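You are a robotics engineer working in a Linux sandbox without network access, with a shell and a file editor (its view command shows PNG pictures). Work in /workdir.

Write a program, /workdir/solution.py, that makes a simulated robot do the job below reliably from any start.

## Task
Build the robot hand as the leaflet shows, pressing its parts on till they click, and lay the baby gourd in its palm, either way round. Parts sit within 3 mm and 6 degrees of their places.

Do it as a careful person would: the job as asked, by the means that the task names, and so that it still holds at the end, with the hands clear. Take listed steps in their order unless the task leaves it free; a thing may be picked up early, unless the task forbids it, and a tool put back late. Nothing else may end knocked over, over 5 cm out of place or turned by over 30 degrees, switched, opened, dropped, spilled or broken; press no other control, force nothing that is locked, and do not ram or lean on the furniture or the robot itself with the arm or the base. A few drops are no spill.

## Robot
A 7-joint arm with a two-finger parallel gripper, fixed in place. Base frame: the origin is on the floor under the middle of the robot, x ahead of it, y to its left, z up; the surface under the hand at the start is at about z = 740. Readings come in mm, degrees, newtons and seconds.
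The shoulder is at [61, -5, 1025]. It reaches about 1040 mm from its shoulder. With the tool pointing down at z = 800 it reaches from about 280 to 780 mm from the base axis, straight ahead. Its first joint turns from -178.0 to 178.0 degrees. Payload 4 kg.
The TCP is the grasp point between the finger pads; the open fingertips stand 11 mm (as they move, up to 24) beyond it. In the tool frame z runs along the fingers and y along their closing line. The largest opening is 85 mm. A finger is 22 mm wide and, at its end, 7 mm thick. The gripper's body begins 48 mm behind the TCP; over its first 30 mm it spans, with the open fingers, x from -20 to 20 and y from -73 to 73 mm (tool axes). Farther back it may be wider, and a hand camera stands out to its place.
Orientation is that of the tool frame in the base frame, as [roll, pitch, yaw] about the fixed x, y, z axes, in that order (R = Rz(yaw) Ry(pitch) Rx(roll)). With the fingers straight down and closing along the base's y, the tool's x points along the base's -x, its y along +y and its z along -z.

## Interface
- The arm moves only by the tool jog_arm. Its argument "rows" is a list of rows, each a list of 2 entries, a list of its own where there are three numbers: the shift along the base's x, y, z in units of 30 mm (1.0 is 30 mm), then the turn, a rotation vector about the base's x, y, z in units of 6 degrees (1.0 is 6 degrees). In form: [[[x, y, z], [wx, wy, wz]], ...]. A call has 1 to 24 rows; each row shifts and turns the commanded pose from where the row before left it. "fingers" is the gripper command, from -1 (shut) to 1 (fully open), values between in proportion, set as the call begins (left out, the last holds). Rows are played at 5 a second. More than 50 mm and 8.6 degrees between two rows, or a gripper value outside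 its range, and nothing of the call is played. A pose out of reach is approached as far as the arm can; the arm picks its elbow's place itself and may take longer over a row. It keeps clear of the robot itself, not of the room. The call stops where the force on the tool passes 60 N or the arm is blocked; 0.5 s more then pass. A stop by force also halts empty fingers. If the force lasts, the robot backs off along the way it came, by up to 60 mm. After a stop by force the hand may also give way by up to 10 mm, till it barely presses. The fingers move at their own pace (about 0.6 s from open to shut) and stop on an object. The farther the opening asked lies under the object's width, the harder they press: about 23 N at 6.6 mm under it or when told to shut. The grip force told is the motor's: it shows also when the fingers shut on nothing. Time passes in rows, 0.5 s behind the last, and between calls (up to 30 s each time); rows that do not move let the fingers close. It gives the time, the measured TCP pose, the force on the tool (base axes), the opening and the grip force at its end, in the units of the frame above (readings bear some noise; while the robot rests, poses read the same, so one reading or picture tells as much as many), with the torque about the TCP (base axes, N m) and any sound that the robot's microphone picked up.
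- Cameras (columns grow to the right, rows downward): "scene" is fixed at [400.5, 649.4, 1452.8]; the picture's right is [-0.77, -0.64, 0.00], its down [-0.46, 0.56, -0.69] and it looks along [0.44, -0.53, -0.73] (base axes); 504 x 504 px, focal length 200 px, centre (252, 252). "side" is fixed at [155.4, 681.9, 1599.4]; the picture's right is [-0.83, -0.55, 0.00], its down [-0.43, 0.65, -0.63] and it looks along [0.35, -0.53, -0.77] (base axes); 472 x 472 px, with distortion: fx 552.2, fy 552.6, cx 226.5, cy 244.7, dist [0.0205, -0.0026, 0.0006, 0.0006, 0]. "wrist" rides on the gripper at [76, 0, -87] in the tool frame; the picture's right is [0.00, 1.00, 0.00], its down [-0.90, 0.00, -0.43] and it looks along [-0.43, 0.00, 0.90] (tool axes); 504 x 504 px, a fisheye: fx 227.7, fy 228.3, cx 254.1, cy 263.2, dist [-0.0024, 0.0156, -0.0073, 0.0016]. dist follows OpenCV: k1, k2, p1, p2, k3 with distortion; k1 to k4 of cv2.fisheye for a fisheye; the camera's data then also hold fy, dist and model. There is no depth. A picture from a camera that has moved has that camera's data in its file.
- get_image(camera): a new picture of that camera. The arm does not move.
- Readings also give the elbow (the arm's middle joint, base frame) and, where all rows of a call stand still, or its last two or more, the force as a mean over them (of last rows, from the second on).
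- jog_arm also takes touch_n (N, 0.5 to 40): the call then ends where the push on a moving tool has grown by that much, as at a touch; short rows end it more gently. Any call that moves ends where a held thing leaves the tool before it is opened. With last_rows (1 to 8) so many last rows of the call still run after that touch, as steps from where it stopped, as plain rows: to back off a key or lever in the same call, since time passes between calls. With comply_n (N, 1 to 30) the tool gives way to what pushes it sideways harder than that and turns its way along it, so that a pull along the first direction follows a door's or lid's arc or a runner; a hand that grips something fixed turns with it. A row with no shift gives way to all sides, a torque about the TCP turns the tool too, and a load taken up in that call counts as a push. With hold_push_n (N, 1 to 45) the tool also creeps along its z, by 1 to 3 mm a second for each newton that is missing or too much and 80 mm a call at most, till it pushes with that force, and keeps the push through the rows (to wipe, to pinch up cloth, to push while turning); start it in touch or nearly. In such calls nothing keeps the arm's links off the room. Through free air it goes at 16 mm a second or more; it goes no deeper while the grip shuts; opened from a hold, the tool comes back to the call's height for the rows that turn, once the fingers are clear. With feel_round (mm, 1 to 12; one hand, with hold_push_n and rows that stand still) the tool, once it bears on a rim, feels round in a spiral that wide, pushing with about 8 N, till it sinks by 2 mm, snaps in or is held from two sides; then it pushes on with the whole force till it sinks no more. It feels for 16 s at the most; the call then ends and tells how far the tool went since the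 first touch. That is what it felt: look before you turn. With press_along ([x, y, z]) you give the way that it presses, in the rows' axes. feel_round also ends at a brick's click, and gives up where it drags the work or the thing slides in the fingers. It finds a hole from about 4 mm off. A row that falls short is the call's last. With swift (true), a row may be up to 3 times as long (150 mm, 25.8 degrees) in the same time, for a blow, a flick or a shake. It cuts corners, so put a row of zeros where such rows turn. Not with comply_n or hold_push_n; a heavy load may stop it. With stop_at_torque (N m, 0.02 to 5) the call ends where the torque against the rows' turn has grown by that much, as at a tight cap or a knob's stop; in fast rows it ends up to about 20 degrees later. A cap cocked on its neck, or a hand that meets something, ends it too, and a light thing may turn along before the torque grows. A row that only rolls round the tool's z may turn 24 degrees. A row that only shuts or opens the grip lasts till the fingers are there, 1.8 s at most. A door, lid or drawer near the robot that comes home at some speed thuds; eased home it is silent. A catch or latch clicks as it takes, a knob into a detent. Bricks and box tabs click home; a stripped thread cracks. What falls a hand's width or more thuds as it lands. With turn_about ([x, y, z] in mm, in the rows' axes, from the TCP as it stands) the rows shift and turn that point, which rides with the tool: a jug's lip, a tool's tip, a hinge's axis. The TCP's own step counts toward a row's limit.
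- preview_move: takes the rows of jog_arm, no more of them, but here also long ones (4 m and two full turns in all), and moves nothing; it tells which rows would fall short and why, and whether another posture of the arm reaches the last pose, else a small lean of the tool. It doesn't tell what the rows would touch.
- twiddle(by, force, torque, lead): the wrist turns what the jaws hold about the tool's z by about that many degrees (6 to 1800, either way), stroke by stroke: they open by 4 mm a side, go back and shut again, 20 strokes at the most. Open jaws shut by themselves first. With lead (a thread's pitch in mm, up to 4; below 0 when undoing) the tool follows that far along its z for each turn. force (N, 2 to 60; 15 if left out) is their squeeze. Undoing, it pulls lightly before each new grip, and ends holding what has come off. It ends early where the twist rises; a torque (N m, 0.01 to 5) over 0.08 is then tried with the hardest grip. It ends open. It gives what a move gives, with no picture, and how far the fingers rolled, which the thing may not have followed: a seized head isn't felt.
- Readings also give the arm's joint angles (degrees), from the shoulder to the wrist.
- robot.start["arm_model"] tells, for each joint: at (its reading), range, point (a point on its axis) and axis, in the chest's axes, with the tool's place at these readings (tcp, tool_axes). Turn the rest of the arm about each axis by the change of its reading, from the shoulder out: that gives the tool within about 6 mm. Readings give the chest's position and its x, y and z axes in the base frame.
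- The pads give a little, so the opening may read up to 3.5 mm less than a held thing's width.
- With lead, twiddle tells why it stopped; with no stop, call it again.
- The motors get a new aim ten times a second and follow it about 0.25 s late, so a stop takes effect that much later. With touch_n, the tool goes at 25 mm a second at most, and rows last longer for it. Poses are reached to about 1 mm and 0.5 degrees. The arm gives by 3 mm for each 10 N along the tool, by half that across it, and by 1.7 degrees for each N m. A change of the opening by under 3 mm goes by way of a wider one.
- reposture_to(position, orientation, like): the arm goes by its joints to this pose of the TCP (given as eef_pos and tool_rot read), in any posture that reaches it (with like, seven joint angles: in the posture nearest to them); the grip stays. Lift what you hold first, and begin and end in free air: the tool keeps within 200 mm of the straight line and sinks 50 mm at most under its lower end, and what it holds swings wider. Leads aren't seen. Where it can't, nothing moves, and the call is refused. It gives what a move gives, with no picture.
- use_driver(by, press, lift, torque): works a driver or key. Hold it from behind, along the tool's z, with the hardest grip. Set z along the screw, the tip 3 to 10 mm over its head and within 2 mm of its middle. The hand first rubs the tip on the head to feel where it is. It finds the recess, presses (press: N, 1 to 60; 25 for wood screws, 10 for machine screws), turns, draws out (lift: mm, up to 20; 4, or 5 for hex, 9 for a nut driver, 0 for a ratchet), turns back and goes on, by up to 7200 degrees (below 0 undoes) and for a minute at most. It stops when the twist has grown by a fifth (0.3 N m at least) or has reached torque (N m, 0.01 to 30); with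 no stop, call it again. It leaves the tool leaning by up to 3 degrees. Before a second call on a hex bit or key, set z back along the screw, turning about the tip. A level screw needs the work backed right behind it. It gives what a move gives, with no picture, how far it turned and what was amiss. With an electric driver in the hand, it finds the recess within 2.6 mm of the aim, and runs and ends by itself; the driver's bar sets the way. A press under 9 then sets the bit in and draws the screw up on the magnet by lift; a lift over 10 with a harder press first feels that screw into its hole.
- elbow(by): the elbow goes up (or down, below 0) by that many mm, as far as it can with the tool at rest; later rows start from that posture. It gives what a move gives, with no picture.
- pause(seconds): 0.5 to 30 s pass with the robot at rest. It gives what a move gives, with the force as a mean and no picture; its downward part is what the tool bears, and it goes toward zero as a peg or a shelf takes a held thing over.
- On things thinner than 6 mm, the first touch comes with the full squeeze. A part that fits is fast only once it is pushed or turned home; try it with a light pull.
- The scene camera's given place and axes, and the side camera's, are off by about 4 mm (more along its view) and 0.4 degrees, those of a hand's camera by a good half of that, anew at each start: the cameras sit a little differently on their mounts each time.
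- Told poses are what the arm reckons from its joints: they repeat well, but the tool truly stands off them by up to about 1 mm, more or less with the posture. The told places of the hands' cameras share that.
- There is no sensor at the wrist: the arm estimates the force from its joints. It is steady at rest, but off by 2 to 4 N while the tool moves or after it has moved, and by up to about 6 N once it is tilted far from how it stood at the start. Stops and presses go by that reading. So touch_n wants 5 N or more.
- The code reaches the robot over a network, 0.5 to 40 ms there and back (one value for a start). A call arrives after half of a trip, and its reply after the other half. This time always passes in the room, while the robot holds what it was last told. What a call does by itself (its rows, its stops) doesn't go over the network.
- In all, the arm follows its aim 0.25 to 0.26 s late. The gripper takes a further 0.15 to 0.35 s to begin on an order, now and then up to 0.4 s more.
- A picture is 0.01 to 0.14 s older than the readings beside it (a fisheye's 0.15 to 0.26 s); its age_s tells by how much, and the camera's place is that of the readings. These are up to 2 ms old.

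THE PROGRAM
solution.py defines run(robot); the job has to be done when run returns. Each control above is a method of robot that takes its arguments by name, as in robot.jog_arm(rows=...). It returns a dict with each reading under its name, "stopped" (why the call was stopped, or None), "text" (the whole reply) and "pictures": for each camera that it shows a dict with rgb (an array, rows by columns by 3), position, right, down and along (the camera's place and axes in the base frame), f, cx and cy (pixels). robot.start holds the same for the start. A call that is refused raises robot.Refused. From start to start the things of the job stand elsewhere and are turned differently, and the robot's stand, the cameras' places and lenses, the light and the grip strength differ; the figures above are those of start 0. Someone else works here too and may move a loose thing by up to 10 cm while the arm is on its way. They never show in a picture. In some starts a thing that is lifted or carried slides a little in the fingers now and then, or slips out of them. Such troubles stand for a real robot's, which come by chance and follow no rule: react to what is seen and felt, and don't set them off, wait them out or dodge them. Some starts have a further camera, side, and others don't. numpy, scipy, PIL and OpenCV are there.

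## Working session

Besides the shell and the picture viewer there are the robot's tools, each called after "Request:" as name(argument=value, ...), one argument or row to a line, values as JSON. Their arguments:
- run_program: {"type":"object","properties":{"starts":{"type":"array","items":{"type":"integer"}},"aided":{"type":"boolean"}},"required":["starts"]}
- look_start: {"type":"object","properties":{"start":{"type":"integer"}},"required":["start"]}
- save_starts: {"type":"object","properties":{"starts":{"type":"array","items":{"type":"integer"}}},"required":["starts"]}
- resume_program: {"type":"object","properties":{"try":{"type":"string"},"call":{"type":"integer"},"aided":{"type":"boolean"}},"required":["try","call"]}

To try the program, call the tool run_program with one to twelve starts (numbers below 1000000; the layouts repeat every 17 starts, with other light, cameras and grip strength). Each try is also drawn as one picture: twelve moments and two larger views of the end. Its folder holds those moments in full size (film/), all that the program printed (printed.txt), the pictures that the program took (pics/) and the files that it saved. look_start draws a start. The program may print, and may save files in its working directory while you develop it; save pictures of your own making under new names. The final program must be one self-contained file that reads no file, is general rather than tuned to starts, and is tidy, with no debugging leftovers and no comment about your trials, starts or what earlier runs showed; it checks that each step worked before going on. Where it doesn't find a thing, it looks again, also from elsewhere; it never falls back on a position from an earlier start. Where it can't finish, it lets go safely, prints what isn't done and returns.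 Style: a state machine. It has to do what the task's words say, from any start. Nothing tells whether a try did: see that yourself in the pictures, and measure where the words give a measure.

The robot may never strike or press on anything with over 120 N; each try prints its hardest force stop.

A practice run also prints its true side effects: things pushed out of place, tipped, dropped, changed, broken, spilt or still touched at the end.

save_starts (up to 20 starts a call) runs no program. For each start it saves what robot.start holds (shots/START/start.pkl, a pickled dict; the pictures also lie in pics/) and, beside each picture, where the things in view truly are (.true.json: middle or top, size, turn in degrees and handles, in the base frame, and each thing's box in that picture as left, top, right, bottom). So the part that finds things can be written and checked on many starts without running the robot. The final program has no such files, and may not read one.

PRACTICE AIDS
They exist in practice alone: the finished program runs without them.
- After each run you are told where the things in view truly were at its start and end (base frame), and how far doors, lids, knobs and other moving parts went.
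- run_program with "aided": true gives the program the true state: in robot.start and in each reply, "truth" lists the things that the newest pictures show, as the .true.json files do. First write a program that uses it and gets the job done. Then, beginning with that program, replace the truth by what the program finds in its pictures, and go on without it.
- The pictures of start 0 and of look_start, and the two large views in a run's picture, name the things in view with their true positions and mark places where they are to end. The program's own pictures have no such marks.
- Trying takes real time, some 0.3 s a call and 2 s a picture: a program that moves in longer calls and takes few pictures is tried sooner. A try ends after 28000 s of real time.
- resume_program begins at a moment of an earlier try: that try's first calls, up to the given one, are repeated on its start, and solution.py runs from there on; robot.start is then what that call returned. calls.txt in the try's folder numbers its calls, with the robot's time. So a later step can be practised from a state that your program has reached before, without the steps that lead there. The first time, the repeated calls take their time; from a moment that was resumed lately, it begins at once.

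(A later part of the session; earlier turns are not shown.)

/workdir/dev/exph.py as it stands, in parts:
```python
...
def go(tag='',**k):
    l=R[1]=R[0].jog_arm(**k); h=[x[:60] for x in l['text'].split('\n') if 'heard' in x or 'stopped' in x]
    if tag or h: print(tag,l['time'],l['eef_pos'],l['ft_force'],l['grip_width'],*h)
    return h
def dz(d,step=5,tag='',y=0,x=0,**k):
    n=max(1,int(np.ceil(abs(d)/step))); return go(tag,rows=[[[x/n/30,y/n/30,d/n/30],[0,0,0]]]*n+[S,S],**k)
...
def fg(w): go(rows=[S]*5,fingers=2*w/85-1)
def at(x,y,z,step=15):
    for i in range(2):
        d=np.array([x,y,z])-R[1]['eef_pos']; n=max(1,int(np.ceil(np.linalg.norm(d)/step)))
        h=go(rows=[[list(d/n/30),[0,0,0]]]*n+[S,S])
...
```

```bash
cd /workdir && python3 - <<'E'
import re,glob
for f in sorted(glob.glob('runs/020_*/log.txt')):
    out=[]
    for l in open(f):
        m=re.match(r'(\w+) \[(\d+) left',l)
        if m: st=m.group(1),m.group(2)
        h=re.search(r'heard: ([a-z, ]+?)( stopped|$)',l)
        z=re.search(r' \[[-\d.]+, [-\d.]+, ([\d.]+)\]',l)
        if h and (st[0]=='firm_up' or 'pop' in h.group(1)): out.append(f"{st[1]}{st[0][0]}@{float(z.group(1)):.0f}:{''.join(w[0] for w in h.group(1).split())}")
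    print(f[9:17],*out)
E
grep -A12 'press \[9 left' runs/020_start21/log.txt | sed 's/J \[[^]]*\]//; s/the tool went since the first touch//; s/stopped in.*/ST/' | cut -c1-200;  grep -A12 'press \[8 left' runs/020_start21/log.txt | sed 's/J \[[^]]*\]//; s/the tool went since the first touch//; s/stopped in.*/ST/' | cut -c1-200
```

```text
start15/ 9p@896:sp 8f@826:sp 5p@920:spps 4f@870:s
start2/l 9p@896:sp 8f@827:s 5p@920:sp 4f@870:s 4f@868:p 4f@844:p 4f@827:s
start21/ 9p@896:sp 8f@826:s 5p@920:spp 4f@869:s 4f@826:s
start23/ 9p@896:sp 8f@826:s 5p@920:spp 4f@869:s 4f@821:s
start24/ 9p@896:sp 8f@826:s 5p@920:spp 4f@869:s 4f@844:p 4f@825:s
start25/
start26/ 13p@873:sp 12f@819:s 9p@896:sp 8f@826:sp
start27/ 13p@873:sp 12f@820:s 9p@870:sp 8f@826:s 5p@894:p 5p@920:sp 4f@870:s
press [9 left] t=546.3 real=543 cpu=33
      #319 5 {'touch_n': 9} 548.0 [500.6, -72.6, 880.1] [179.8, 0.2, -11.4] F [1.1, 0.4, -1.5] w 30.0 
      #320 3  549.2 [500.7, -71.2, 880.1] [179.8, 0.2, -11.4] F [0.5, -0.5, -0.9] w 30.0 
      #321 6  550.9 [500.3, -71.3, 871.7] [-179.8, 0.0, -11.4] F [0.4, 0.9, -2.1] w 30.0 
      #322 5 {'fingers': -0.01} 552.9 [500.4, -71.3, 871.8] [-179.8, 0.0, -11.4] F [0.2, 0.8, -1.3] w 42.0 
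      #323 6  554.6 [500.1, -72.0, 917.0] [-179.8, -0.1, -11.4] F [0.5, 1.6, -0.6] w 42.0 
push_home [9 left] t=554.6 real=548 cpu=33
      #324 5 {'fingers': -1.0} 556.7 [500.0, -72.0, 916.8] [-179.8, 0.0, -11.4] F [0.5, 1.8, -0.4] w 0.0 
      #325 3  557.9 [503.7, -71.7, 901.0] [-179.8, 0.0, -11.4] F [1.5, 0.6, -0.5] w 0.0 
      #326 3 {'hold_push_n': 14} 575.0 [504.2, -71.9, 895.7] [-179.9, 0.0, -11.0] F [0.4, -0.4, 4.8] w 0.0  : [-0.1, 0.2, -0.9] heard: snap, pop
      #327 3  576.1 [498.7, -70.7, 913.1] [-179.9, 0.0, -11.9] F [1.0, 0.7, -1.7] w 0.0 
choose [8 left] t=576.1 real=574 cpu=33
review [8 left] t=576.1 real=574 cpu=33
press [8 left] t=639.2 real=630 cpu=36
      #370 5 {'touch_n': 9} 640.9 [602.6, -69.5, 879.4] [-179.7, 0.2, -11.6] F [1.1, 1.2, 0.0] w 23.9 
      #371 6  642.7 [602.7, -70.1, 872.0] [-180.0, -0.2, -11.1] F [1.9, 0.9, -1.1] w 23.9 
      #372 5 {'fingers': -0.15} 644.6 [602.7, -70.1, 872.1] [-180.0, -0.2, -11.1] F [1.3, 1.2, -0.9] w 36.0 
      #373 6  646.3 [602.3, -70.3, 916.5] [-180.0, -0.2, -11.1] F [2.5, 1.9, -2.9] w 36.0 
push_home [8 left] t=646.3 real=635 cpu=36
      #374 5 {'fingers': -1.0} 648.5 [602.3, -70.3, 916.5] [-180.0, -0.2, -11.1] F [2.2, 2.1, -3.1] w 0.0 
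      #375 3  649.6 [600.2, -69.6, 901.4] [-180.0, -0.2, -11.1] F [1.8, -0.5, -2.4] w 0.0 
      #376 3 {'hold_push_n': 14} 651.8 [600.2, -69.2, 896.0] [179.9, -0.1, -11.1] F [2.0, 0.4, 0.8] w 0.0  : [0.2, 0.0, -0.8] heard: snap ST
      #377 3  652.9 [602.5, -70.3, 916.3] [179.9, -0.2, -11.1] F [3.1, 0.9, -0.3] w 0.0 
choose [7 left] t=652.9 real=640 cpu=36
inspect [7 left] t=652.9 real=640 cpu=36
      #378 12 {'fingers': 1.0} 655.9 [344.4, 98.1, 823.6] [179.9, 0.0, 19.6] F [2.8, 1.0, 0.6] w 85.3 
```

```bash
cd /workdir && cat dev/exph.py - > solution.py <<'E'
X,Y=440.3,122.1
def run(robot):
    R[0]=robot; R[1]=robot.start
    at(X,Y,847,3); fg(38); at(X,Y,830,6); fg(0); dz(-8,2,'first')
    for i in range(12):
        if dz(-1.5,1.5,'more'): break
    dz(R[1]['ft_force'][2]/2.5,2,'ease'); fg(42); go('open',rows=[S]); dz(40,10,'away')
E
```

```text
(no output)
```

Request:
resume_program(
  try="015_start23",
  call=232,
)

```text
start 23: the program ran to its end; ended at 418 s after 23 calls; force stops 0; side effects: none; picture: runs/025_start23/film.png
truly, at the start (base frame, mm): robot hand stand middle [468.0, 100.0, 772.0], turned -90.0 degrees; palm pad middle [514.0, -265.0, 760.0], turned -105.0 degrees; baby gourd middle [502.0, -120.0, 772.0], turned -104.0 degrees; driver board middle [632.0, -62.0, 757.0], turned 19.0 degrees; palm cover middle [565.0, -388.0, 751.0], turned 75.0 degrees; finger motor middle [669.0, 478.0, 756.0], turned -90.0 degrees; finger lower link middle [569.0, 239.0, 765.0], turned 82.0 degrees; finger upper link middle [604.0, 425.0, 752.0], turned 147.0 degrees; finger tip middle [551.0, 368.0, 765.0], turned -90.0 degrees; finger motor middle [336.0, 30.0, 756.0], turned 96.0 degrees; finger lower link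 middle [608.0, 179.0, 756.0], turned -169.0 degrees; finger upper link middle [293.0, 171.0, 755.0], turned 141.0 degrees; finger tip middle [300.0, 552.0, 756.0], turned 51.0 degrees; finger motor middle [283.0, 272.0, 756.0], turned -165.0 degrees; finger lower link middle [599.0, 96.0, 756.0], turned 136.0 degrees; finger upper link middle [331.0, 226.0, 755.0], turned -177.0 degrees
truly, at the end (base frame, mm): robot hand stand middle [468.0, 100.0, 772.0], turned -90.0 degrees; palm pad middle [490.0, 99.0, 807.0], turned 90.0 degrees; baby gourd middle [502.0, -120.0, 772.0], turned -104.0 degrees; palm cover middle [490.0, 100.0, 797.0], turned -90.0 degrees; finger motor middle [538.0, 56.0, 808.0], turned -89.0 degrees; finger lower link middle [569.0, 239.0, 765.0], turned 82.0 degrees; finger upper link middle [604.0, 425.0, 752.0], turned 147.0 degrees; finger tip middle [551.0, 368.0, 765.0], turned -90.0 degrees; finger motor middle [538.0, 144.0, 808.0], turned 90.0 degrees; finger lower link middle [608.0, 179.0, 756.0], turned -169.0 degrees; finger upper link middle [293.0, 171.0, 755.0], turned 141.0 degrees; finger tip middle [300.0, 552.0, 756.0], turned 51.0 degrees; finger motor middle [538.0, 100.0, 808.0], turned 90.0 degrees; finger lower link middle [599.0, 96.0, 756.0], turned 136.0 degrees; finger upper link middle [331.0, 226.0, 755.0], turned -177.0 degrees; finger tip middle [312.0, 327.0, 756.0], turned 101.0 degrees
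first 398.7 [439.7, 122.1, 829.2] [-4.9, -2.2, 14.8] 30.0 heard: snap
more 399.8 [439.7, 122.1, 829.2] [-5.3, -2.3, 16.9] 30.0
more 400.9 [439.8, 122.1, 828.7] [-6.0, -2.9, 20.6] 30.0
more 402.0 [440.3, 122.1, 827.3] [-5.9, -3.4, 21.3] 30.0
more 403.1 [440.5, 122.0, 825.5] [-7.0, -3.3, 21.4] 30.0
more 404.2 [441.0, 122.2, 824.3] [-5.4, -4.7, 21.4] 30.0
more 405.3 [441.2, 122.1, 823.1] [-4.9, -3.6, 21.7] 30.0
more 406.4 [441.1, 122.1, 822.4] [-4.8, -4.2, 23.2] 30.0
more 407.5 [441.2, 122.1, 822.2] [-5.4, -4.4, 26.1] 30.0
more 408.6 [441.2, 122.1, 822.1] [-5.9, -4.5, 28.7] 30.0
more 409.7 [441.2, 122.1, 822.0] [-7.0, -4.7, 33.2] 30.0
more 410.8 [441.2, 122.1, 822.0] [-7.4, -5.2, 35.6] 30.0
more 411.9 [442.4, 122.3, 815.5] [-3.6, -4.1, 25.7] 30.0 heard: pop
ease 414.0 [442.3, 122.2, 815.6] [1.6, -0.9, 1.6] 30.0 heard: snap
open 416.6 [440.0, 122.0, 814.8] [-0.1, 0.6, -0.1] 42.1
away 418.3 [439.6, 122.9, 854.2] [-0.2, 0.7, 0.0] 42.1
```

```bash
cd /workdir && wc -l src/*.py && cat src/80_job.py
```

```text
  103 src/10_geometry.py
  156 src/20_shape.py
  179 src/25_kit.py
   54 src/30_gripper.py
  104 src/40_view.py
  132 src/50_edges.py
  111 src/55_room.py
  280 src/60_recognise.py
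   91 src/65_fallen.py
   88 src/70_reach.py
  102 src/72_arm.py
  211 src/75_plan.py
  468 src/80_job.py
 2079 total
# ---------------------------------------------------------------------------
# The job, as a state machine: each state is a method that returns the next one
# ---------------------------------------------------------------------------

TRAVEL_Z = TABLE_Z + 65.0
OVER_CATCH = 3.0        # so high over its seat, a part is on its peg but can't click yet
PRESS_OFFSETS = [(0, 0), (0, 2.5), (0, -2.5), (2.5, 0), (-2.5, 0)]


class Hopeless(Exception):
    """The job can't be finished."""


class Builder:
    def __init__(self, robot):
        self.arm, self.room = Arm(robot), Room()
        self.tries = Counter()          # how often each activity has been tried for each step
        self.sample_view = None         # shows what the open gripper hides
        self.views = []                 # the views from which the last thing was measured
        self.part = None                # the thing being fetched
        self.plan = None
        self.held = None                # the part's pose in the tool frame
        self.failed_grasps = []
        self.earlier_snaps = 0          # those heard before the part came to its seat
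        self.making_room = False        # the part is fetched only because it is in the way
        self.may_have_fallen = False    # a part went missing, and the stand hasn't been searched since

    def run(self):
        state = self.overview
        while state:
            try:
                state = state()
            except (Setback, self.arm.robot.Refused) as trouble:
                print(f"Setback: {trouble}")
                state = self.recover
            except Hopeless as reason:
                print(f"Stopped: {reason}. Not done: {', '.join(step.kind.name for step in self.steps)}.")
                state = self.give_up

    # -- helpers --------------------------------------------------------------

    @property
    def steps(self):
        """What is still to be mounted, next first."""
        return [step for step in STEPS if not any(thing.step is step for thing in self.room.mounted)]

    @property
    def wanted(self):
        return self.steps[0].kind

    @property
    def seat(self):
        return self.room.stand.pose @ self.steps[0].seat

    @property
    def target(self):
        """Where the held part is to be let go; a seat goes along with the stand."""
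        return self.room.stand.pose @ self.plan.target if self.plan.final else self.plan.target

    @property
    def has_clicked(self):
        return self.arm.sounds.count("snap") > self.earlier_snaps

    @property
    def has_popped(self):
        """Whether, by the sounds, a mounted part has come out of its catch."""
        sounds = self.arm.sounds
        return sounds.count("snap") - sounds.count("pop") < sum(thing.kind.clicks for thing in self.room.mounted)

    def count(self, activity, limit):
        """Counts a try at an activity, and tells how many went before it."""
        key = activity, len(self.steps)
        self.tries[key] += 1
        if self.tries[key] > limit:
            raise Hopeless(f"{activity} took too many tries")
        return self.tries[key] - 1

    def surplus(self, kind):
        return sum(thing.kind is kind for thing in self.room.loose) - sum(step.kind is kind for step in self.steps)

    def may_be_wanted(self, thing):
        """Whether a thing may have been mistaken for its kind, of which there are too many."""
        return self.surplus(thing.kind) > 0 and not (thing.inspected and thing.upright)

    def is_clear(self, pose, opening):
        points = gripper_points(round(opening))
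        if self.held is not None:
            points = np.vstack([points, apply(self.held, self.part.kind.shape.skin)])
        points = apply(pose, points)
        return points[:, 2].min() > TRAVEL_Z and self.room.clearance(points) > 20

    def travel(self, goal, opening=FULL_OPENING):
        """Goes to a pose through free air and comes to rest; empty fingers take the opening on the way."""
        arm, empty = self.arm, self.held is None
        widest = max(arm.opening, opening * empty)
        path = route(arm.pose, arm.spin, goal, lambda pose: self.is_clear(pose, widest))
        if not arm.follow(path, rest=2, opening=opening if empty else None):
            raise Setback(arm.reading["stopped"])
        if np.greater(gap(arm.pose, goal), (6, 4)).any():
            raise Setback("the arm fell short of its goal")

    def look_from(self, pose):
        raised = (drawn_in(shift(rise * UP) @ pose) for rise in range(0, 400, 20))
        return self.look_from_first(raised)

    def look_from_first(self, poses):
        for pose in poses:
            if self.is_clear(pose, FULL_OPENING):
                self.travel(pose)
                return self.arm.look()
        raise Setback("there is no room to look from")

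    def look_at(self, target, offset, radius):
        """A wrist view of all within a radius of the target, from as near to target + offset as can be."""
        eye, camera, options = target + offset, self.arm.mount[:3, 3], []
        rim = target + np.insert(radius * ring(8), 2, 0, axis=1)
        for twist, lean, rise in itertools.product(range(-150, 151, 30), (0, 20, 40), (0, 30, 70, 140, 240)):
            pose = from_polar(bearing(eye - SHOULDER), 0, 0, twist, 0, -lean)
            pose = drawn_in(shift(eye + rise * UP - apply(pose, camera)) @ pose)
            hidden = 1 - self.sample_view.shows(apply(self.sample_view.tool @ inverse(pose), rim)).mean()
            miss = np.linalg.norm(apply(pose, camera) - eye)
            cost = strain(pose) + 12 * hidden + miss / 20 + lean / 30 + abs(twist - self.arm.spin) / 60
            if cost < np.inf:
                options.append((cost, pose))
        return self.look_from_first(pose for _, pose in sorted(options, key=lambda option: option[0]))

    def look_round(self, target, radius, phase=0.0, count=3):
        """Views of a target from all round it."""
        angles = bearing(target - SHOULDER) + phase + (np.arange(count) + 0.5) * 360 / count
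        offsets = np.array([apply(yawed(angle), (75 + radius / 2, 0, 145 + radius / 2)) for angle in angles])
        nearest = np.linalg.norm(target + offsets - (self.arm.pose @ self.arm.mount)[:3, 3], axis=1).argmin()
        return [self.look_at(target, offset, radius) for offset in np.roll(offsets, -nearest, 0)]

    def check_grip(self):
        if self.arm.opening < 6:
            raise Setback(f"the {self.part.kind.name} slipped out")

    def carry(self, height):
        """Brings the part so high over its target and looks how it now sits in the fingers."""
        arm, kind = self.arm, self.part.kind
        self.travel(drawn_in(shift(height * UP) @ self.target @ inverse(self.held)))
        self.check_grip()
        view = arm.look()
        self.part.pose = fit_held(view, kind.shape, arm.pose @ self.held, 13 if kind is GOURD else 2.6)
        self.held = inverse(arm.pose) @ self.part.pose
        return view

    def let_go(self, opening, rise=HOVER):
        arm = self.arm
        arm.ease_off()
        arm.set_fingers(opening)
        self.held = None
        arm.follow([drawn_in(backed_off(arm.pose, distance)) for distance in (0.6 * rise, rise)], speed=70, rest=2)

    # -- states: finding things -----------------------------------------------

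    def overview(self):
        """Finds the table and the large things on it from high up."""
        attempt = self.count("finding the stand and the leaflet", 4)
        self.arm.rise_to_ready()
        azimuths = np.linspace(-60, 60, 4 + attempt) * (1 if self.arm.pose[1, 3] < 0 else -1)
        self.views = [self.look_from(from_polar(azimuth, 470 + 30 * attempt, HIGH_Z, 0, 0, -15))
                      for azimuth in azimuths]
        self.sample_view = self.sample_view or self.views[-1]
        map_table(self.views, self.room)
        return self.calibrate if self.room.stand and self.room.leaflet else self.overview

    def calibrate(self):
        """Measures the stand's pose, and with it how the wrist camera sits on its mount."""
        room, offset = self.room, self.room.stand.centre - SHOULDER
        views = [self.look_from(from_polar(bearing(offset), np.hypot(*offset[:2]), z, twist) @ shift(-55, 0, 0))
                 for twist, z in ((135, 930), (45, 860), (-45, 930), (-135, 860))]
        mount, pose = calibrate(views, room.stand.pose, room.mounted)
        if edge_share(views, STAND.shape, pose, room.mounted) < 0.42:
            return self.overview
        self.arm.mount = mount
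        for view in self.views:
            view.remount(mount)
        map_table(self.views, room)
        room.place_stand(pose)
        return self.survey if self.held is None else self.present

    def survey(self):
        """Looks over the whole table, from other places each time, and lists the loose parts anew."""
        attempt = self.count(f"looking for the {self.wanted.name}", 3)
        views = []
        for radius, lean in ((330, 0), (500, 0), (660, 10)):
            pitch = np.degrees(220 / (radius + 76))
            poses = [from_polar(azimuth, radius - 25 * attempt, 900 + 25 * attempt, 0, 0, -lean * (1 + attempt))
                     for azimuth in np.arange(-115 + 0.4 * pitch * attempt, 115, pitch)]
            poses = [pose for pose in poses if self.room.table.outside((pose @ self.arm.mount)[:3, 3]) < 50]
            if self.arm.pose[1, 3] > 0:
                poses.reverse()
            views += [self.look_from(pose) for pose in poses]
        self.room.planks = [find_plank(views, plank.corners) for plank in self.room.planks]
        self.room.loose = []
        update_room(views, Grid(SHOULDER + (300, 0, 0), 950, 4.0), self.room)
        self.may_have_fallen = attempt > 0
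        return self.choose

    def choose(self):
        """Picks the part for the next step of the leaflet."""
        self.making_room = False
        if self.has_popped:
            return self.review
        if not self.steps:
            return self.finish
        if self.may_have_fallen and self.surplus(self.wanted) < 0:
            return self.search_stand
        loose = self.room.loose
        candidates = [thing for thing in loose if thing.kind is self.wanted] or list(filter(self.may_be_wanted, loose))
        if not candidates:
            return self.survey
        self.part = min(candidates, key=lambda thing: (thing.merits[thing.kind] - thing.merits.get(self.wanted, 0),
                                                       not thing.upright,
                                                       np.linalg.norm(thing.centre - self.seat[:3, 3])))
        return self.inspect

    def inspect(self):
        """Looks closely at the chosen part and at what lies round it."""
        attempt = self.count(f"inspecting the {self.wanted.name}", 24)
        room, place = self.room, self.part.centre
        self.views = self.look_round(place, self.part.kind.shape.radius, 40 * attempt)
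        room.loose = [thing for thing in room.loose if thing is not self.part]
        found = update_room(self.views, Grid(place, 190, 4.0), room)
        self.part = min(found, key=lambda thing: np.linalg.norm(thing.centre - place), default=None)
        if (self.part is None or np.linalg.norm(self.part.centre - place) > 30
                or min(presence(view, self.part, room) for view in self.views) < -0.1):
            self.may_have_fallen |= room.is_by_stand(place)
            return self.choose
        self.part.inspected = True
        is_needed = self.part.kind is self.wanted or self.making_room or self.may_be_wanted(self.part)
        return self.make_plan if is_needed else self.choose

    def search_stand(self):
        """Looks for the wanted part on the stand and close by it."""
        attempt = self.count(f"searching the stand for the {self.wanted.name}", 8)
        room, self.may_have_fallen = self.room, False
        self.views = self.look_round(room.stand.centre, 80, 25 * attempt, 6)
        self.part = find_fallen(self.views, self.wanted, room)
        if self.part:
            self.views += self.look_round(self.part.centre, self.wanted.shape.radius, 40 * attempt)
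            self.part = find_fallen(self.views, self.wanted, room)
        if self.part is None:
            update_room(self.views, Grid(room.stand.centre, 260, 4.0), room)
            return self.choose
        room.loose.append(self.part)
        return self.make_plan

    # -- states: moving a part ------------------------------------------------

    def make_plan(self):
        """Plans to mount the part if it can be taken for that as it lies, else to fetch it into the open."""
        room, part, self.plan = self.room, self.part, None
        options = mountings(room, part.kind, self.seat) if part.kind is self.wanted else []
        if part.upright and (part.certain or self.count(f"making sure of the {part.kind.name}", 24)):
            self.plan = plan_mounting(room, part, options, self.failed_grasps)
        self.plan = self.plan or plan_fetching(room, part, [hold for _, hold, _ in options], self.failed_grasps)
        return self.pick if self.plan else self.make_room

    def make_room(self):
        """Turns to a neighbour of a part that the fingers can't get at."""
        attempt = self.count(f"getting at the {self.wanted.name}", 5)
        others = sorted((thing for thing in self.room.loose if thing is not self.part),
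                        key=lambda thing: np.linalg.norm(thing.centre - self.part.centre) - thing.kind.shape.radius)
        near = [thing for thing in others if np.linalg.norm(thing.centre - self.part.centre) < 130]
        self.failed_grasps = []
        if near:
            self.part, self.making_room = near[attempt % len(near)], True
        return self.inspect

    def pick(self):
        """Takes the part, after a last look that it is still there."""
        arm, room, part, grasp = self.arm, self.room, self.part, self.plan.grasp
        self.travel(drawn_in(backed_off(grasp.tool, HOVER)), grasp.opening)
        pose = confirm_pose(arm.look(), self.views, part, room)
        if pose is None:
            return self.inspect
        tool, part.pose = pose @ inverse(part.pose) @ grasp.tool, pose
        if not arm.follow([drawn_in(backed_off(tool, 35)), tool], speed=25, rest=1, touch_n=9):
            self.failed_grasps.append(grasp.tool)
            raise Setback(f"the fingers met something on their way to the {part.kind.name}")
        arm.settle(tool)
        arm.set_fingers(0)
        if abs(arm.opening - grasp.hold.grip.width) > (5 if self.plan.final else 10):
            self.failed_grasps.append(grasp.tool)
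            self.let_go(grasp.opening)
            return self.inspect
        miss = inverse(arm.pose) @ tool
        self.held = (shift(miss[:3, 3] * (1, 0, 1)) @ turn(turn_between(np.eye(4), miss) * (0, 1, 0))
                     @ inverse(grasp.hold.tool))
        room.loose.remove(part)
        arm.follow([drawn_in(shift(max(35, part.kind.entry) * UP) @ arm.pose)], speed=80)
        self.check_grip()
        return self.present if self.plan.final else self.set_down

    def put_back(self):
        """Chooses where to set down the held part, so as to take it anew."""
        self.count(f"getting a good grip on the {self.part.kind.name}", 6)
        plan = plan_putting_back(self.room, self.part, self.plan.grasp, self.held)
        if plan is None:
            raise Hopeless(f"there is no room to put down the {self.part.kind.name}")
        self.plan = plan
        return self.set_down

    def set_down(self):
        """Lowers the held part onto the table, to be taken anew from there."""
        arm, part = self.arm, self.part
        self.carry(30)
        drop = part.pose[2, 3] - self.room.lowered(part.kind.shape, part.pose)[2, 3]
        arm.follow([shift(-drop * UP) @ arm.pose], speed=15, touch_n=8)
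        part.pose, self.making_room = arm.pose @ self.held, False
        self.room.loose.append(part)
        self.let_go(release_opening(self.plan.grasp.hold))
        return self.inspect

    def present(self):
        """Carries the part over its seat, and looks at the grip and whether the stand is where it was."""
        room, kind = self.room, self.part.kind
        view = self.carry(kind.entry + 18)
        if not is_in_place([view], room.stand, [*room.mounted, self.part]):
            if self.count("checking the stand's place", 20) < 2:
                return self.overview
        slip = self.plan.grasp.hold.tool @ self.held
        has_slid = np.greater(gap(slip, np.eye(4)), (12, 15) if kind is GOURD else (6, 5)).any()
        is_turned = kind is FINGER[1] and is_back_to_front(view, kind.shape, self.part.pose)
        if has_slid or is_turned:
            if self.count("checking the grip", 20) < 2:
                return self.put_back
            self.held = inverse(self.plan.grasp.hold.tool)
        return self.lay if kind is GOURD else self.press

    def press(self):
        """Brings the part down onto its seat, and presses it there unless it goes on another part.

        Such a part is let go first: clicking in the fingers, it would tug the one below out of its catch.
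        """
        arm, kind = self.arm, self.part.kind
        attempt = self.count(f"pressing on the {kind.name}", 3 * len(PRESS_OFFSETS)) % len(PRESS_OFFSETS)
        tool = self.target @ shift(PRESS_OFFSETS[attempt], 0) @ inverse(self.held)
        above, self.earlier_snaps = shift(kind.entry * UP) @ tool, arm.sounds.count("snap")

        def is_down():
            return arm.pose[2, 3] - tool[2, 3] < (OVER_CATCH + 2 if kind in STACKED else 3)

        if arm.follow([above], speed=25, rest=1, touch_n=9):
            arm.settle(above)
        self.check_grip()
        if kind in STACKED:
            arm.follow([shift(OVER_CATCH * UP) @ tool], speed=12, rest=2)
        if not is_down():
            arm.push_down()
        if self.has_clicked or is_down():
            self.let_go(self.plan.grasp.hold.grip.width + 12, 45)
            return self.push_home
        arm.ease_off()
        arm.follow([shift((above[2, 3] + 18 - arm.pose[2, 3]) * UP) @ arm.pose], speed=40)
        self.check_grip()
        return self.put_back if attempt == len(PRESS_OFFSETS) - 1 else self.present

    def push_home(self):
        """Presses on the part's top with shut fingers, if it has still to click."""
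        arm, kind = self.arm, self.part.kind
        if kind.clicks and not self.has_clicked:
            start, fingertips = arm.pose, apply(arm.pose, (0, 0, tip_reach(0)))
            arm.set_fingers(0)
            arm.settle(shift(apply(self.target, kind.shape.top + 7 * UP) - fingertips) @ start)
            arm.push_down()
            arm.follow([start], speed=70, rest=1)
        return self.tick_off if self.has_clicked else self.verify

    def lay(self):
        """Lowers the gourd between the fingertips and the thumb, into the pad's hollow."""
        arm, tool = self.arm, self.target @ inverse(self.held)
        swerve = -GOURD_SWERVE * self.room.stand.pose[:3, 1]
        arm.settle(shift(swerve + GOURD.entry * UP) @ tool)
        arm.follow([shift(swerve + 15 * UP) @ tool, shift(-3 * UP) @ tool], speed=15, touch_n=6)
        self.check_grip()
        if arm.pose[2, 3] > tool[2, 3] + 10:
            arm.follow([shift(swerve + GOURD.entry * UP) @ tool], speed=40)
            return self.put_back
        self.let_go(arm.opening + 7, 80)
        return self.verify

    def verify(self):
        """Looks from all round whether a part that gave no click is on its seat."""
        attempt = self.count(f"getting the {self.wanted.name} onto its seat", 6)
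        room, part = self.room, self.part
        part.pose = self.target
        self.views = self.look_round(part.centre, part.kind.shape.radius, 40 * attempt)
        pose = pose_nearby(self.views, part, room.mounted, 0.45)
        if pose is None:
            return self.search_stand
        if np.less(gap(pose, part.pose), np.multiply(TOLERANCE, 1 + attempt // 3)).all():
            return self.tick_off
        part.pose = pose
        room.loose.append(part)
        return self.make_plan

    def tick_off(self):
        self.room.mounted.append(Thing(self.wanted, self.target, step=self.steps[0]))
        self.failed_grasps = []
        return self.choose

    # -- states: trouble, and the end -----------------------------------------

    def recover(self):
        """Gets clear, and goes on with the part if it is still held, else looks where it went."""
        self.count("recovering from setbacks", 15)
        arm, pose = self.arm, self.arm.pose
        arm.follow([drawn_in(backed_off(pose, 40))], speed=60, rest=3)
        if arm.is_twisted:
            arm.rise_to_ready()
        if self.held is None:
            return self.choose if self.room.loose or self.room.mounted else self.overview
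        if arm.opening > 6:
            return self.put_back
        self.part.pose, self.held = self.room.lowered(self.part.kind.shape, pose @ self.held), None
        return self.search_stand if self.room.is_by_stand(self.part.centre) else self.inspect

    def review(self):
        """After a pop, looks at the top of each pile, and at what is under it if that top isn't in its place."""
        attempt = self.count("checking the hand", 5)
        room = self.room
        views = self.look_round(room.stand.centre + 70 * UP, 70, 35 * attempt, 4)
        sound_piles = set()
        for thing in room.mounted[::-1]:
            others = [other for other in room.mounted if other is not thing]
            if thing.step.pile in sound_piles or is_in_place(views, thing, others):
                sound_piles.add(thing.step.pile)
            else:
                room.mounted, self.may_have_fallen = others, True
        return self.firm_up

    def firm_up(self):
        """Presses the mounted parts home one by one, the latest pile first, till what has popped clicks again."""
        arm, mounted = self.arm, self.room.mounted
        for thing in sorted(mounted[::-1], key=lambda thing: thing.step.pile != mounted[-1].step.pile):
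            if self.has_popped and thing.kind.clicks and (grasp := pinch_of(self.room, thing)):
                self.travel(drawn_in(backed_off(grasp.tool, HOVER)), grasp.opening)
                if arm.follow([grasp.tool], speed=25, rest=1, touch_n=9):
                    arm.settle(grasp.tool)
                    arm.set_fingers(0)
                    arm.follow([shift(-5 * UP) @ arm.pose], speed=8, rest=1)
                self.let_go(grasp.opening)
        if self.has_popped:
            print("A pop was heard, but no part clicked when pressed again.")
            arm.sounds = ["snap" for thing in mounted if thing.kind.clicks]
        return self.choose

    def finish(self):
        print("The hand is built and holds the gourd.")

    def give_up(self):
        """Sets down what is held, if it can, and takes the gripper clear."""
        arm = self.arm
        with contextlib.suppress(Setback, arm.robot.Refused):
            if self.held is not None and (plan := plan_putting_back(self.room, self.part, self.plan.grasp, self.held)):
                self.plan = plan
                self.set_down()
        if self.held is not None:
            arm.follow([shift((TABLE_Z - arm.pose[2, 3]) * UP) @ arm.pose], speed=25, touch_n=8)
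            self.let_go(arm.opening + 8)
        arm.follow([drawn_in(shift(60 * UP) @ arm.pose)], speed=70)


def run(robot):
    Builder(robot).run()
```

```bash
cd /workdir && cat src/72_arm.py src/25_kit.py
```

```text
# ---------------------------------------------------------------------------
# Driving the arm
# ---------------------------------------------------------------------------

ROW_SHIFT, ROW_TURN, ROWS_PER_CALL = 30.0, 6.0, 24
STILL = [[0.0, 0.0, 0.0], [0.0, 0.0, 0.0]]
HIGH_Z = 1130.0
STIFFNESS = np.array([6.0, 6.0, 2.5])


class Setback(Exception):
    """A step did not go as planned."""


class Arm:
    def __init__(self, robot):
        self.robot, self.reading = robot, robot.start
        self.mount = CAMERA_MOUNT
        self.sounds = []

    @property
    def pose(self):
        pose = shift(self.reading["eef_pos"])
        pose[:3, :3] = Rotation.from_euler("xyz", self.reading["tool_rot"], degrees=True).as_matrix()
        return pose

    @property
    def opening(self):
        return float(np.clip(self.reading["grip_width"], 0, FULL_OPENING))

    @property
    def force(self):
        return np.array(self.reading["ft_force"], float)

    @property
    def spin(self):
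        return self.reading["joint angles"][6]

    @property
    def is_twisted(self):
        """Whether the arm has strayed from the posture that the plans count on."""
        joints = self.reading["joint angles"]
        return abs(joints[2]) > 100 or abs(joints[4]) > 120

    def jog(self, rows, opening=None, **options):
        """Plays the rows; tells whether they ran to their end."""
        if opening is not None:
            options["fingers"] = float(np.clip(2 * opening / FULL_OPENING - 1, -1, 1))
        for first in range(0, len(rows), ROWS_PER_CALL):
            self.reading = self.robot.jog_arm(rows=rows[first:first + ROWS_PER_CALL], **options)
            self.sounds += re.findall(r"snap|pop", " ".join(re.findall(r"heard:.*", self.reading["text"])))
            if self.reading["stopped"]:
                return False
        return True

    def follow(self, poses, speed=230.0, rest=0, **options):
        """Goes through the poses on straight lines (mm a second), then rests for so many rows."""
        rows = []
        for a, b in zip([self.pose, *poses], poses):
            step, rotation = b[:3, 3] - a[:3, 3], turn_between(a, b)
            count = int(np.ceil(max(np.linalg.norm(step) * 5 / speed, np.linalg.norm(rotation) / 8.5) - 1e-4))
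            rows += [[(step / count / ROW_SHIFT).tolist(), (rotation / count / ROW_TURN).tolist()]
                     for _ in range(count)]
        return self.jog(rows + [STILL] * rest, **options)

    def settle(self, pose):
        """Creeps up to a nearby pose till the readings agree with it."""
        for _ in range(3):
            error = (pose - self.pose)[:3, 3] * (1, 1, 0.5)
            if np.linalg.norm(error) < 0.7 and gap(self.pose, pose)[1] < 0.8:
                break
            self.follow([pose], rest=2)

    def set_fingers(self, opening):
        self.jog([STILL] * 5, opening)

    def push_down(self):
        """Presses down, feeling round a little, till there is a click or the tool sinks no more."""
        self.jog([STILL] * 3, hold_push_n=14, feel_round=1.5, press_along=[0, 0, -1])

    def ease_off(self):
        """Gives way to the force on the tool, so that the arm doesn't spring when the fingers open."""
        if np.linalg.norm(self.force) > 5:
            self.follow([shift(self.force / STIFFNESS) @ self.pose], rest=1)

    def rise_to_ready(self):
        """Goes high above the table and takes the elbow-up posture that the plans count on."""
        pose = self.pose
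        self.follow([drawn_in(shift(0, 0, HIGH_Z - pose[2, 3]) @ pose)])
        azimuth = bearing(pose[:3, 3] - SHOULDER)
        ready = from_polar(azimuth, 430, HIGH_Z)
        self.reading = self.robot.reposture_to(
            position=ready[:3, 3].tolist(),
            orientation=Rotation.from_matrix(ready[:3, :3]).as_euler("xyz", degrees=True).tolist(),
            like=[float(azimuth), 18, 0, 72, 0, 90, 0])

    def look(self):
        """A wrist picture; the arm has to be at rest."""
        picture = self.robot.get_image(camera="wrist")["pictures"]["wrist"]
        return View(picture, self.pose, self.opening, self.mount)


# ---------------------------------------------------------------------------
# The kit. A part's frame has its origin in the middle of its underside and, once
# the part is mounted, the axes of the stand: x across the palm, y toward the fingers.
# ---------------------------------------------------------------------------

HALF_DEPTH, FOOT_HEIGHT, PEG_HEIGHT = 11.6, 8.0, 6.6
PLATE_TOP, PALM_TOP = 15.5, 52.0
PALM_MIDDLE = (0.0, 22.0)
FINGER_PEGS, THUMB_PEG = [(-44.0, 70.0), (0.0, 70.0), (44.0, 70.0)], (-22.0, -26.0)


def face_mark(half_x, side, low, high, colour):
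    """A patch on a front or back face; low and high are its (distance from the middle, height)."""
    corners = [(x * half_x, side * y, z) for x, (y, z) in ((-1, low), (1, low), (1, high), (-1, high))]
    return corners, (0, side * (high[1] - low[1]), low[0] - high[0]), colour


THUMB_STRIPES = [face_mark(11.5, side, (12.1, 1), (12.1, 7), "orange") for side in (-1, 1)]


def link_shape(half_x, height, lean, colour, hub_colour, marks=()):
    knee, top = rectangle(half_x, HALF_DEPTH, FOOT_HEIGHT), rectangle(half_x, HALF_DEPTH, height, y=lean)
    solids = [Solid(box(half_x, HALF_DEPTH, 0, FOOT_HEIGHT), colour), Solid(knee + top, colour),
              Solid(box(half_x - 5.9, 4, height, height + PEG_HEIGHT, y=lean), "metal")]
    hubs = [([(side * (half_x + 0.5), lean / 2 + y, 15.3 + z) for y, z in 7.1 * ring(12)], (side, 0, 0), hub_colour)
            for side in (-1, 1)]
    socket = (rectangle(half_x - 5.1, 4.8, -0.1), -UP, "black")
    return Shape(solids, [*hubs, socket, *marks])


def upper_link_shape(half_x, way, hub_colour, marks=()):
    sensor = face_mark(0.65 * half_x, way, (12.4, 9), (16.1, 20), "pale")
    return link_shape(half_x, 23, 5 * way, "grey", hub_colour, [sensor, *marks])


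def tip_shape(half_x, way, marks=()):
    sections = [(0, 1.0, 11.85, 0, 0.45), (8, 1.0, 11.85, 0, 0.45), (19, 0.98, 11.4, 2.9, 0.55),
                (26, 0.82, 9.95, 5.9, 0.65), (30, 0.61, 7.6, 6.6, 0.75), (32, 0.28, 3.4, 5.0, 0.75)]
    circle = ring(16) / abs(ring(16)).max()
    corners = [(x * width * half_x, y * half_y + way * lean, z) for z, width, half_y, lean, power in sections
               for x, y in np.sign(circle) * abs(circle) ** power]
    sensor = face_mark(0.64 * half_x, way, (13.4, 9), (15.2, 21), "pale")
    return Shape([Solid(corners, "black", round_=True)], [sensor, *marks])


def board_shape():
    chips = [(rectangle(4, 4, 3.0, 25 * i, 9 * j), UP, "black") for i in (-1, 1) for j in (-1, 1)]
    return Shape([Solid(box(35.4, 17.3, 0, 2.4), "green"), Solid(box(9, 9, 2.4, 17.2), "metal")], chips)


def cover_shape():
    return Shape([Solid(box(35.4, 17.4, 0, 4), "metal"), Solid(box(41.9, 22.8, 4, 7.7), "metal"),
                  Solid(box(22.6, 4.7, 7.7, 16.6), "metal")], spacing=4.0)


def pad_shape():
    return Shape([Solid(prism(37.9, [(0, 0), (side * 21.9, 0), (side * 21.9, 22.2), (0, 13.5)]), "pale")
                  for side in (-1, 1)], spacing=4.0)


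def gourd_shape():
    """The origin is its centre of mass, and the stem is at +x."""
    sections = [(-69, 8), (-65, 16.6), (-56, 24.3), (-40, 26.2), (-15, 25.7), (10, 24.3),
                (35, 22), (58, 22.6), (70, 18.9), (78, 9.5), (82, 4)]
    return Shape([Solid([(x, *(radius * p)) for x, radius in sections[first:last] for p in ring(12)], "green", True)
                  for first, last in ((0, 7), (6, 11))], spacing=6.0, fuzz=1.8)


def stand_shape():
    outline = [(-63.8, -18), (-50, -40.7), (36, -40.7), (63.8, 2), (63.8, 80), (59, 84.8), (-59, 84.8), (-63.8, 80)]
    solids = [Solid(box(79.7, 89.5, 0, PLATE_TOP), "grey"),
              Solid([(x, y, z) for x, y in outline for z in (PLATE_TOP, PALM_TOP + 0.4)], "grey"),
              Solid(box(29.2, 3.25, PLATE_TOP, 64.3, y=-80.75), "metal"),
              Solid(box(8.5, 4, PALM_TOP + 0.4, PALM_TOP + PEG_HEIGHT, *THUMB_PEG), "metal")]
    solids += [Solid(box(6, 4, PALM_TOP + 0.4, PALM_TOP + PEG_HEIGHT, *peg), "metal") for peg in FINGER_PEGS]
    solids += [Solid([(x, y, 39.3 + z) for x, z in radius * ring(16) for y in ends], "metal", round_=True)
               for radius, ends in ((17.1, (-40.7, -64.7)), (22.7, (-64.7, -77.5)))]
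    screws = [(-54, 33.5, 52.8), (-54, -8.4, 52.8), (54, 33.5, 52.8), (28, -28.5, 52.8),
              (-65, -76, 17.2), (65, -76, 17.2)]
    marks = [([(x + u, y + v, z) for u, v in 2.6 * ring(6)], UP, "metal") for x, y, z in screws]
    marks += [(rectangle(36, 18, PALM_TOP + 0.4, *PALM_MIDDLE), UP, "black")]
    return Shape(solids, marks, spacing=6.0, hollow=Solid(box(36, 18, 30, 100, *PALM_MIDDLE)))


def leaflet_shape():
    """The leaflet on its prop. The origin is the middle of its lower edge; it leans back along x."""
    return Shape([Solid([(x, y, z) for y in (-210, 210) for x, z in ((0, 0), (152, 264), (188, 0))], "paper")],
                 spacing=14.0)


# Two opposite faces: the line across them, their distance, a point between them, how far
# past that point the fingertips may go (best first), and how much this grip is disliked.
Grip = namedtuple("Grip", "axis width point depths cost")


class Kind:
    """A sort of part. It is mounted in a grip of no cost, from its entry height above its seat.

    Its rests are the ways in which it can lie on the table, the right way up first.
    """

    def __init__(self, name, shape, grips=(), entry=0.0, reversible=False, clicks=True, rests=(np.eye(4),)):
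        self.name, self.shape, self.grips, self.entry = name, shape, grips, entry
        self.reversible, self.clicks, self.rests = reversible, clicks, rests


def digit_kind(name, shape, width, lean):
    """A part of a finger or the thumb, whose top stands off its foot by lean along y."""
    slant, depths = 2.8 * lean, (8, 5, 2, 0)
    grips = [Grip((1, 0, 0), width, (0, 0.4 * lean, 13), depths, 0),
             Grip(turn(-slant, 0, 0)[:3, 1], 24 + abs(lean) / 4, (0, 0.55 * lean, 16), depths, 0.5),
             Grip((0, 0, 1), 32, (0, 0.7 * lean, 16), depths, 4)]
    rests = [np.eye(4), turn(0, 90, 0), turn(0, -90, 0), turn(slant + 90, 0, 0), turn(slant - 90, 0, 0)]
    return Kind(name, shape, grips, entry=11, reversible=lean == 0, rests=rests)


BOARD = Kind("driver board", board_shape(), entry=25, reversible=True,
             grips=[Grip((1, 0, 0), 18, (0, 0, 11), (6, 3, 0), 0), Grip((0, 1, 0), 18, (0, 0, 11), (6, 3, 0), 0.5)])
COVER = Kind("palm cover", cover_shape(), entry=7, reversible=True,
             grips=[Grip((0, 1, 0), 12, (0, 0, 13), (3, 0, -3, -6), 0), Grip((0, 1, 0), 46, (0, 0, 6), (3, 0), 2)])
PAD = Kind("palm pad", pad_shape(), entry=13, reversible=True, clicks=False,
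           grips=[Grip((0, 1, 0), 44, (0, 0, 12), (7, 4, 1, -2), 0), Grip((1, 0, 0), 76, (0, 0, 8), (5, 2, -1), 3)])
FINGER = [
    digit_kind("finger motor", link_shape(11.6, 24, 0, "black", "metal"), 24, 0),
    digit_kind("finger lower link", link_shape(11.6, 25, 4, "metal", "black"), 24, 4),
    digit_kind("finger upper link", upper_link_shape(11.6, -1, "metal"), 24, -5),
    digit_kind("finger tip", tip_shape(11.9, -1), 24, -4.3),
]
THUMB = [
    digit_kind("thumb motor", link_shape(14.7, 24, 0, "black", "orange", THUMB_STRIPES), 30, 0),
    digit_kind("thumb lower link", link_shape(14.7, 25, -4, "orange", "black"), 30, -4),
    digit_kind("thumb upper link", upper_link_shape(14.7, 1, "orange", THUMB_STRIPES), 30, 5),
    digit_kind("thumb tip", tip_shape(15.0, 1, THUMB_STRIPES), 30, 4.3),
]
GOURD = Kind("baby gourd", gourd_shape(), entry=70, clicks=False, rests=[turn(0, 2, 0)],
             grips=[Grip(turn(roll, 0, 0)[:3, 1], 49 - x / 8, (x, 0, 0), (5, 2), 0)
                    for roll in (-25, 0, 25) for x in (-22, 0, 22)])
KINDS = [BOARD, COVER, PAD, *FINGER, *THUMB, GOURD]
STACKED = FINGER[1:] + THUMB[1:]
STAND, LEAFLET = Kind("stand", stand_shape()), Kind("leaflet", leaflet_shape())
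PLANK_TOP = Shape([Solid(box(155, 105, -0.1, 0), "pale")], spacing=12.0)


# A seat is a pose in the stand's frame. Parts that stand on one another have the same pile.
Step = namedtuple("Step", "kind seat pile")


def leaflet_steps():
    steps = [Step(kind, shift(PALM_MIDDLE, z), PALM_MIDDLE) for kind, z in ((BOARD, 30.5), (COVER, 48), (PAD, 56))]
    for finger, thumb, outward, z in zip(FINGER, THUMB, (0, 0, 4, -1), (52, 76, 101, 124)):
        steps += [Step(thumb, shift(THUMB_PEG, z) @ shift(0, -outward, 0), THUMB_PEG)]
        steps += [Step(finger, shift(peg, z) @ shift(0, outward, 0), peg) for peg in FINGER_PEGS]
    return steps + [Step(GOURD, shift(PALM_MIDDLE, 95.5), PALM_MIDDLE)]


STEPS = leaflet_steps()


class Thing:
    """Something at a pose. Merits tell how well each kind explained the pictures of it."""

    def __init__(self, kind, pose, merits=None, step=None):
        self.kind, self.pose, self.merits, self.step = kind, pose, merits or {}, step
        self.inspected = False
        self.certain = False    # no other kind or pose explained the pictures nearly as well

    @property
    def centre(self):
        return apply(self.pose, self.kind.shape.centre)

    @property
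    def upright(self):
        return tilt_of(self.pose) < (8 if self.kind is GOURD else 3.5)

    @property
    def corners(self):
        return apply(self.pose, self.kind.shape.corners)
```

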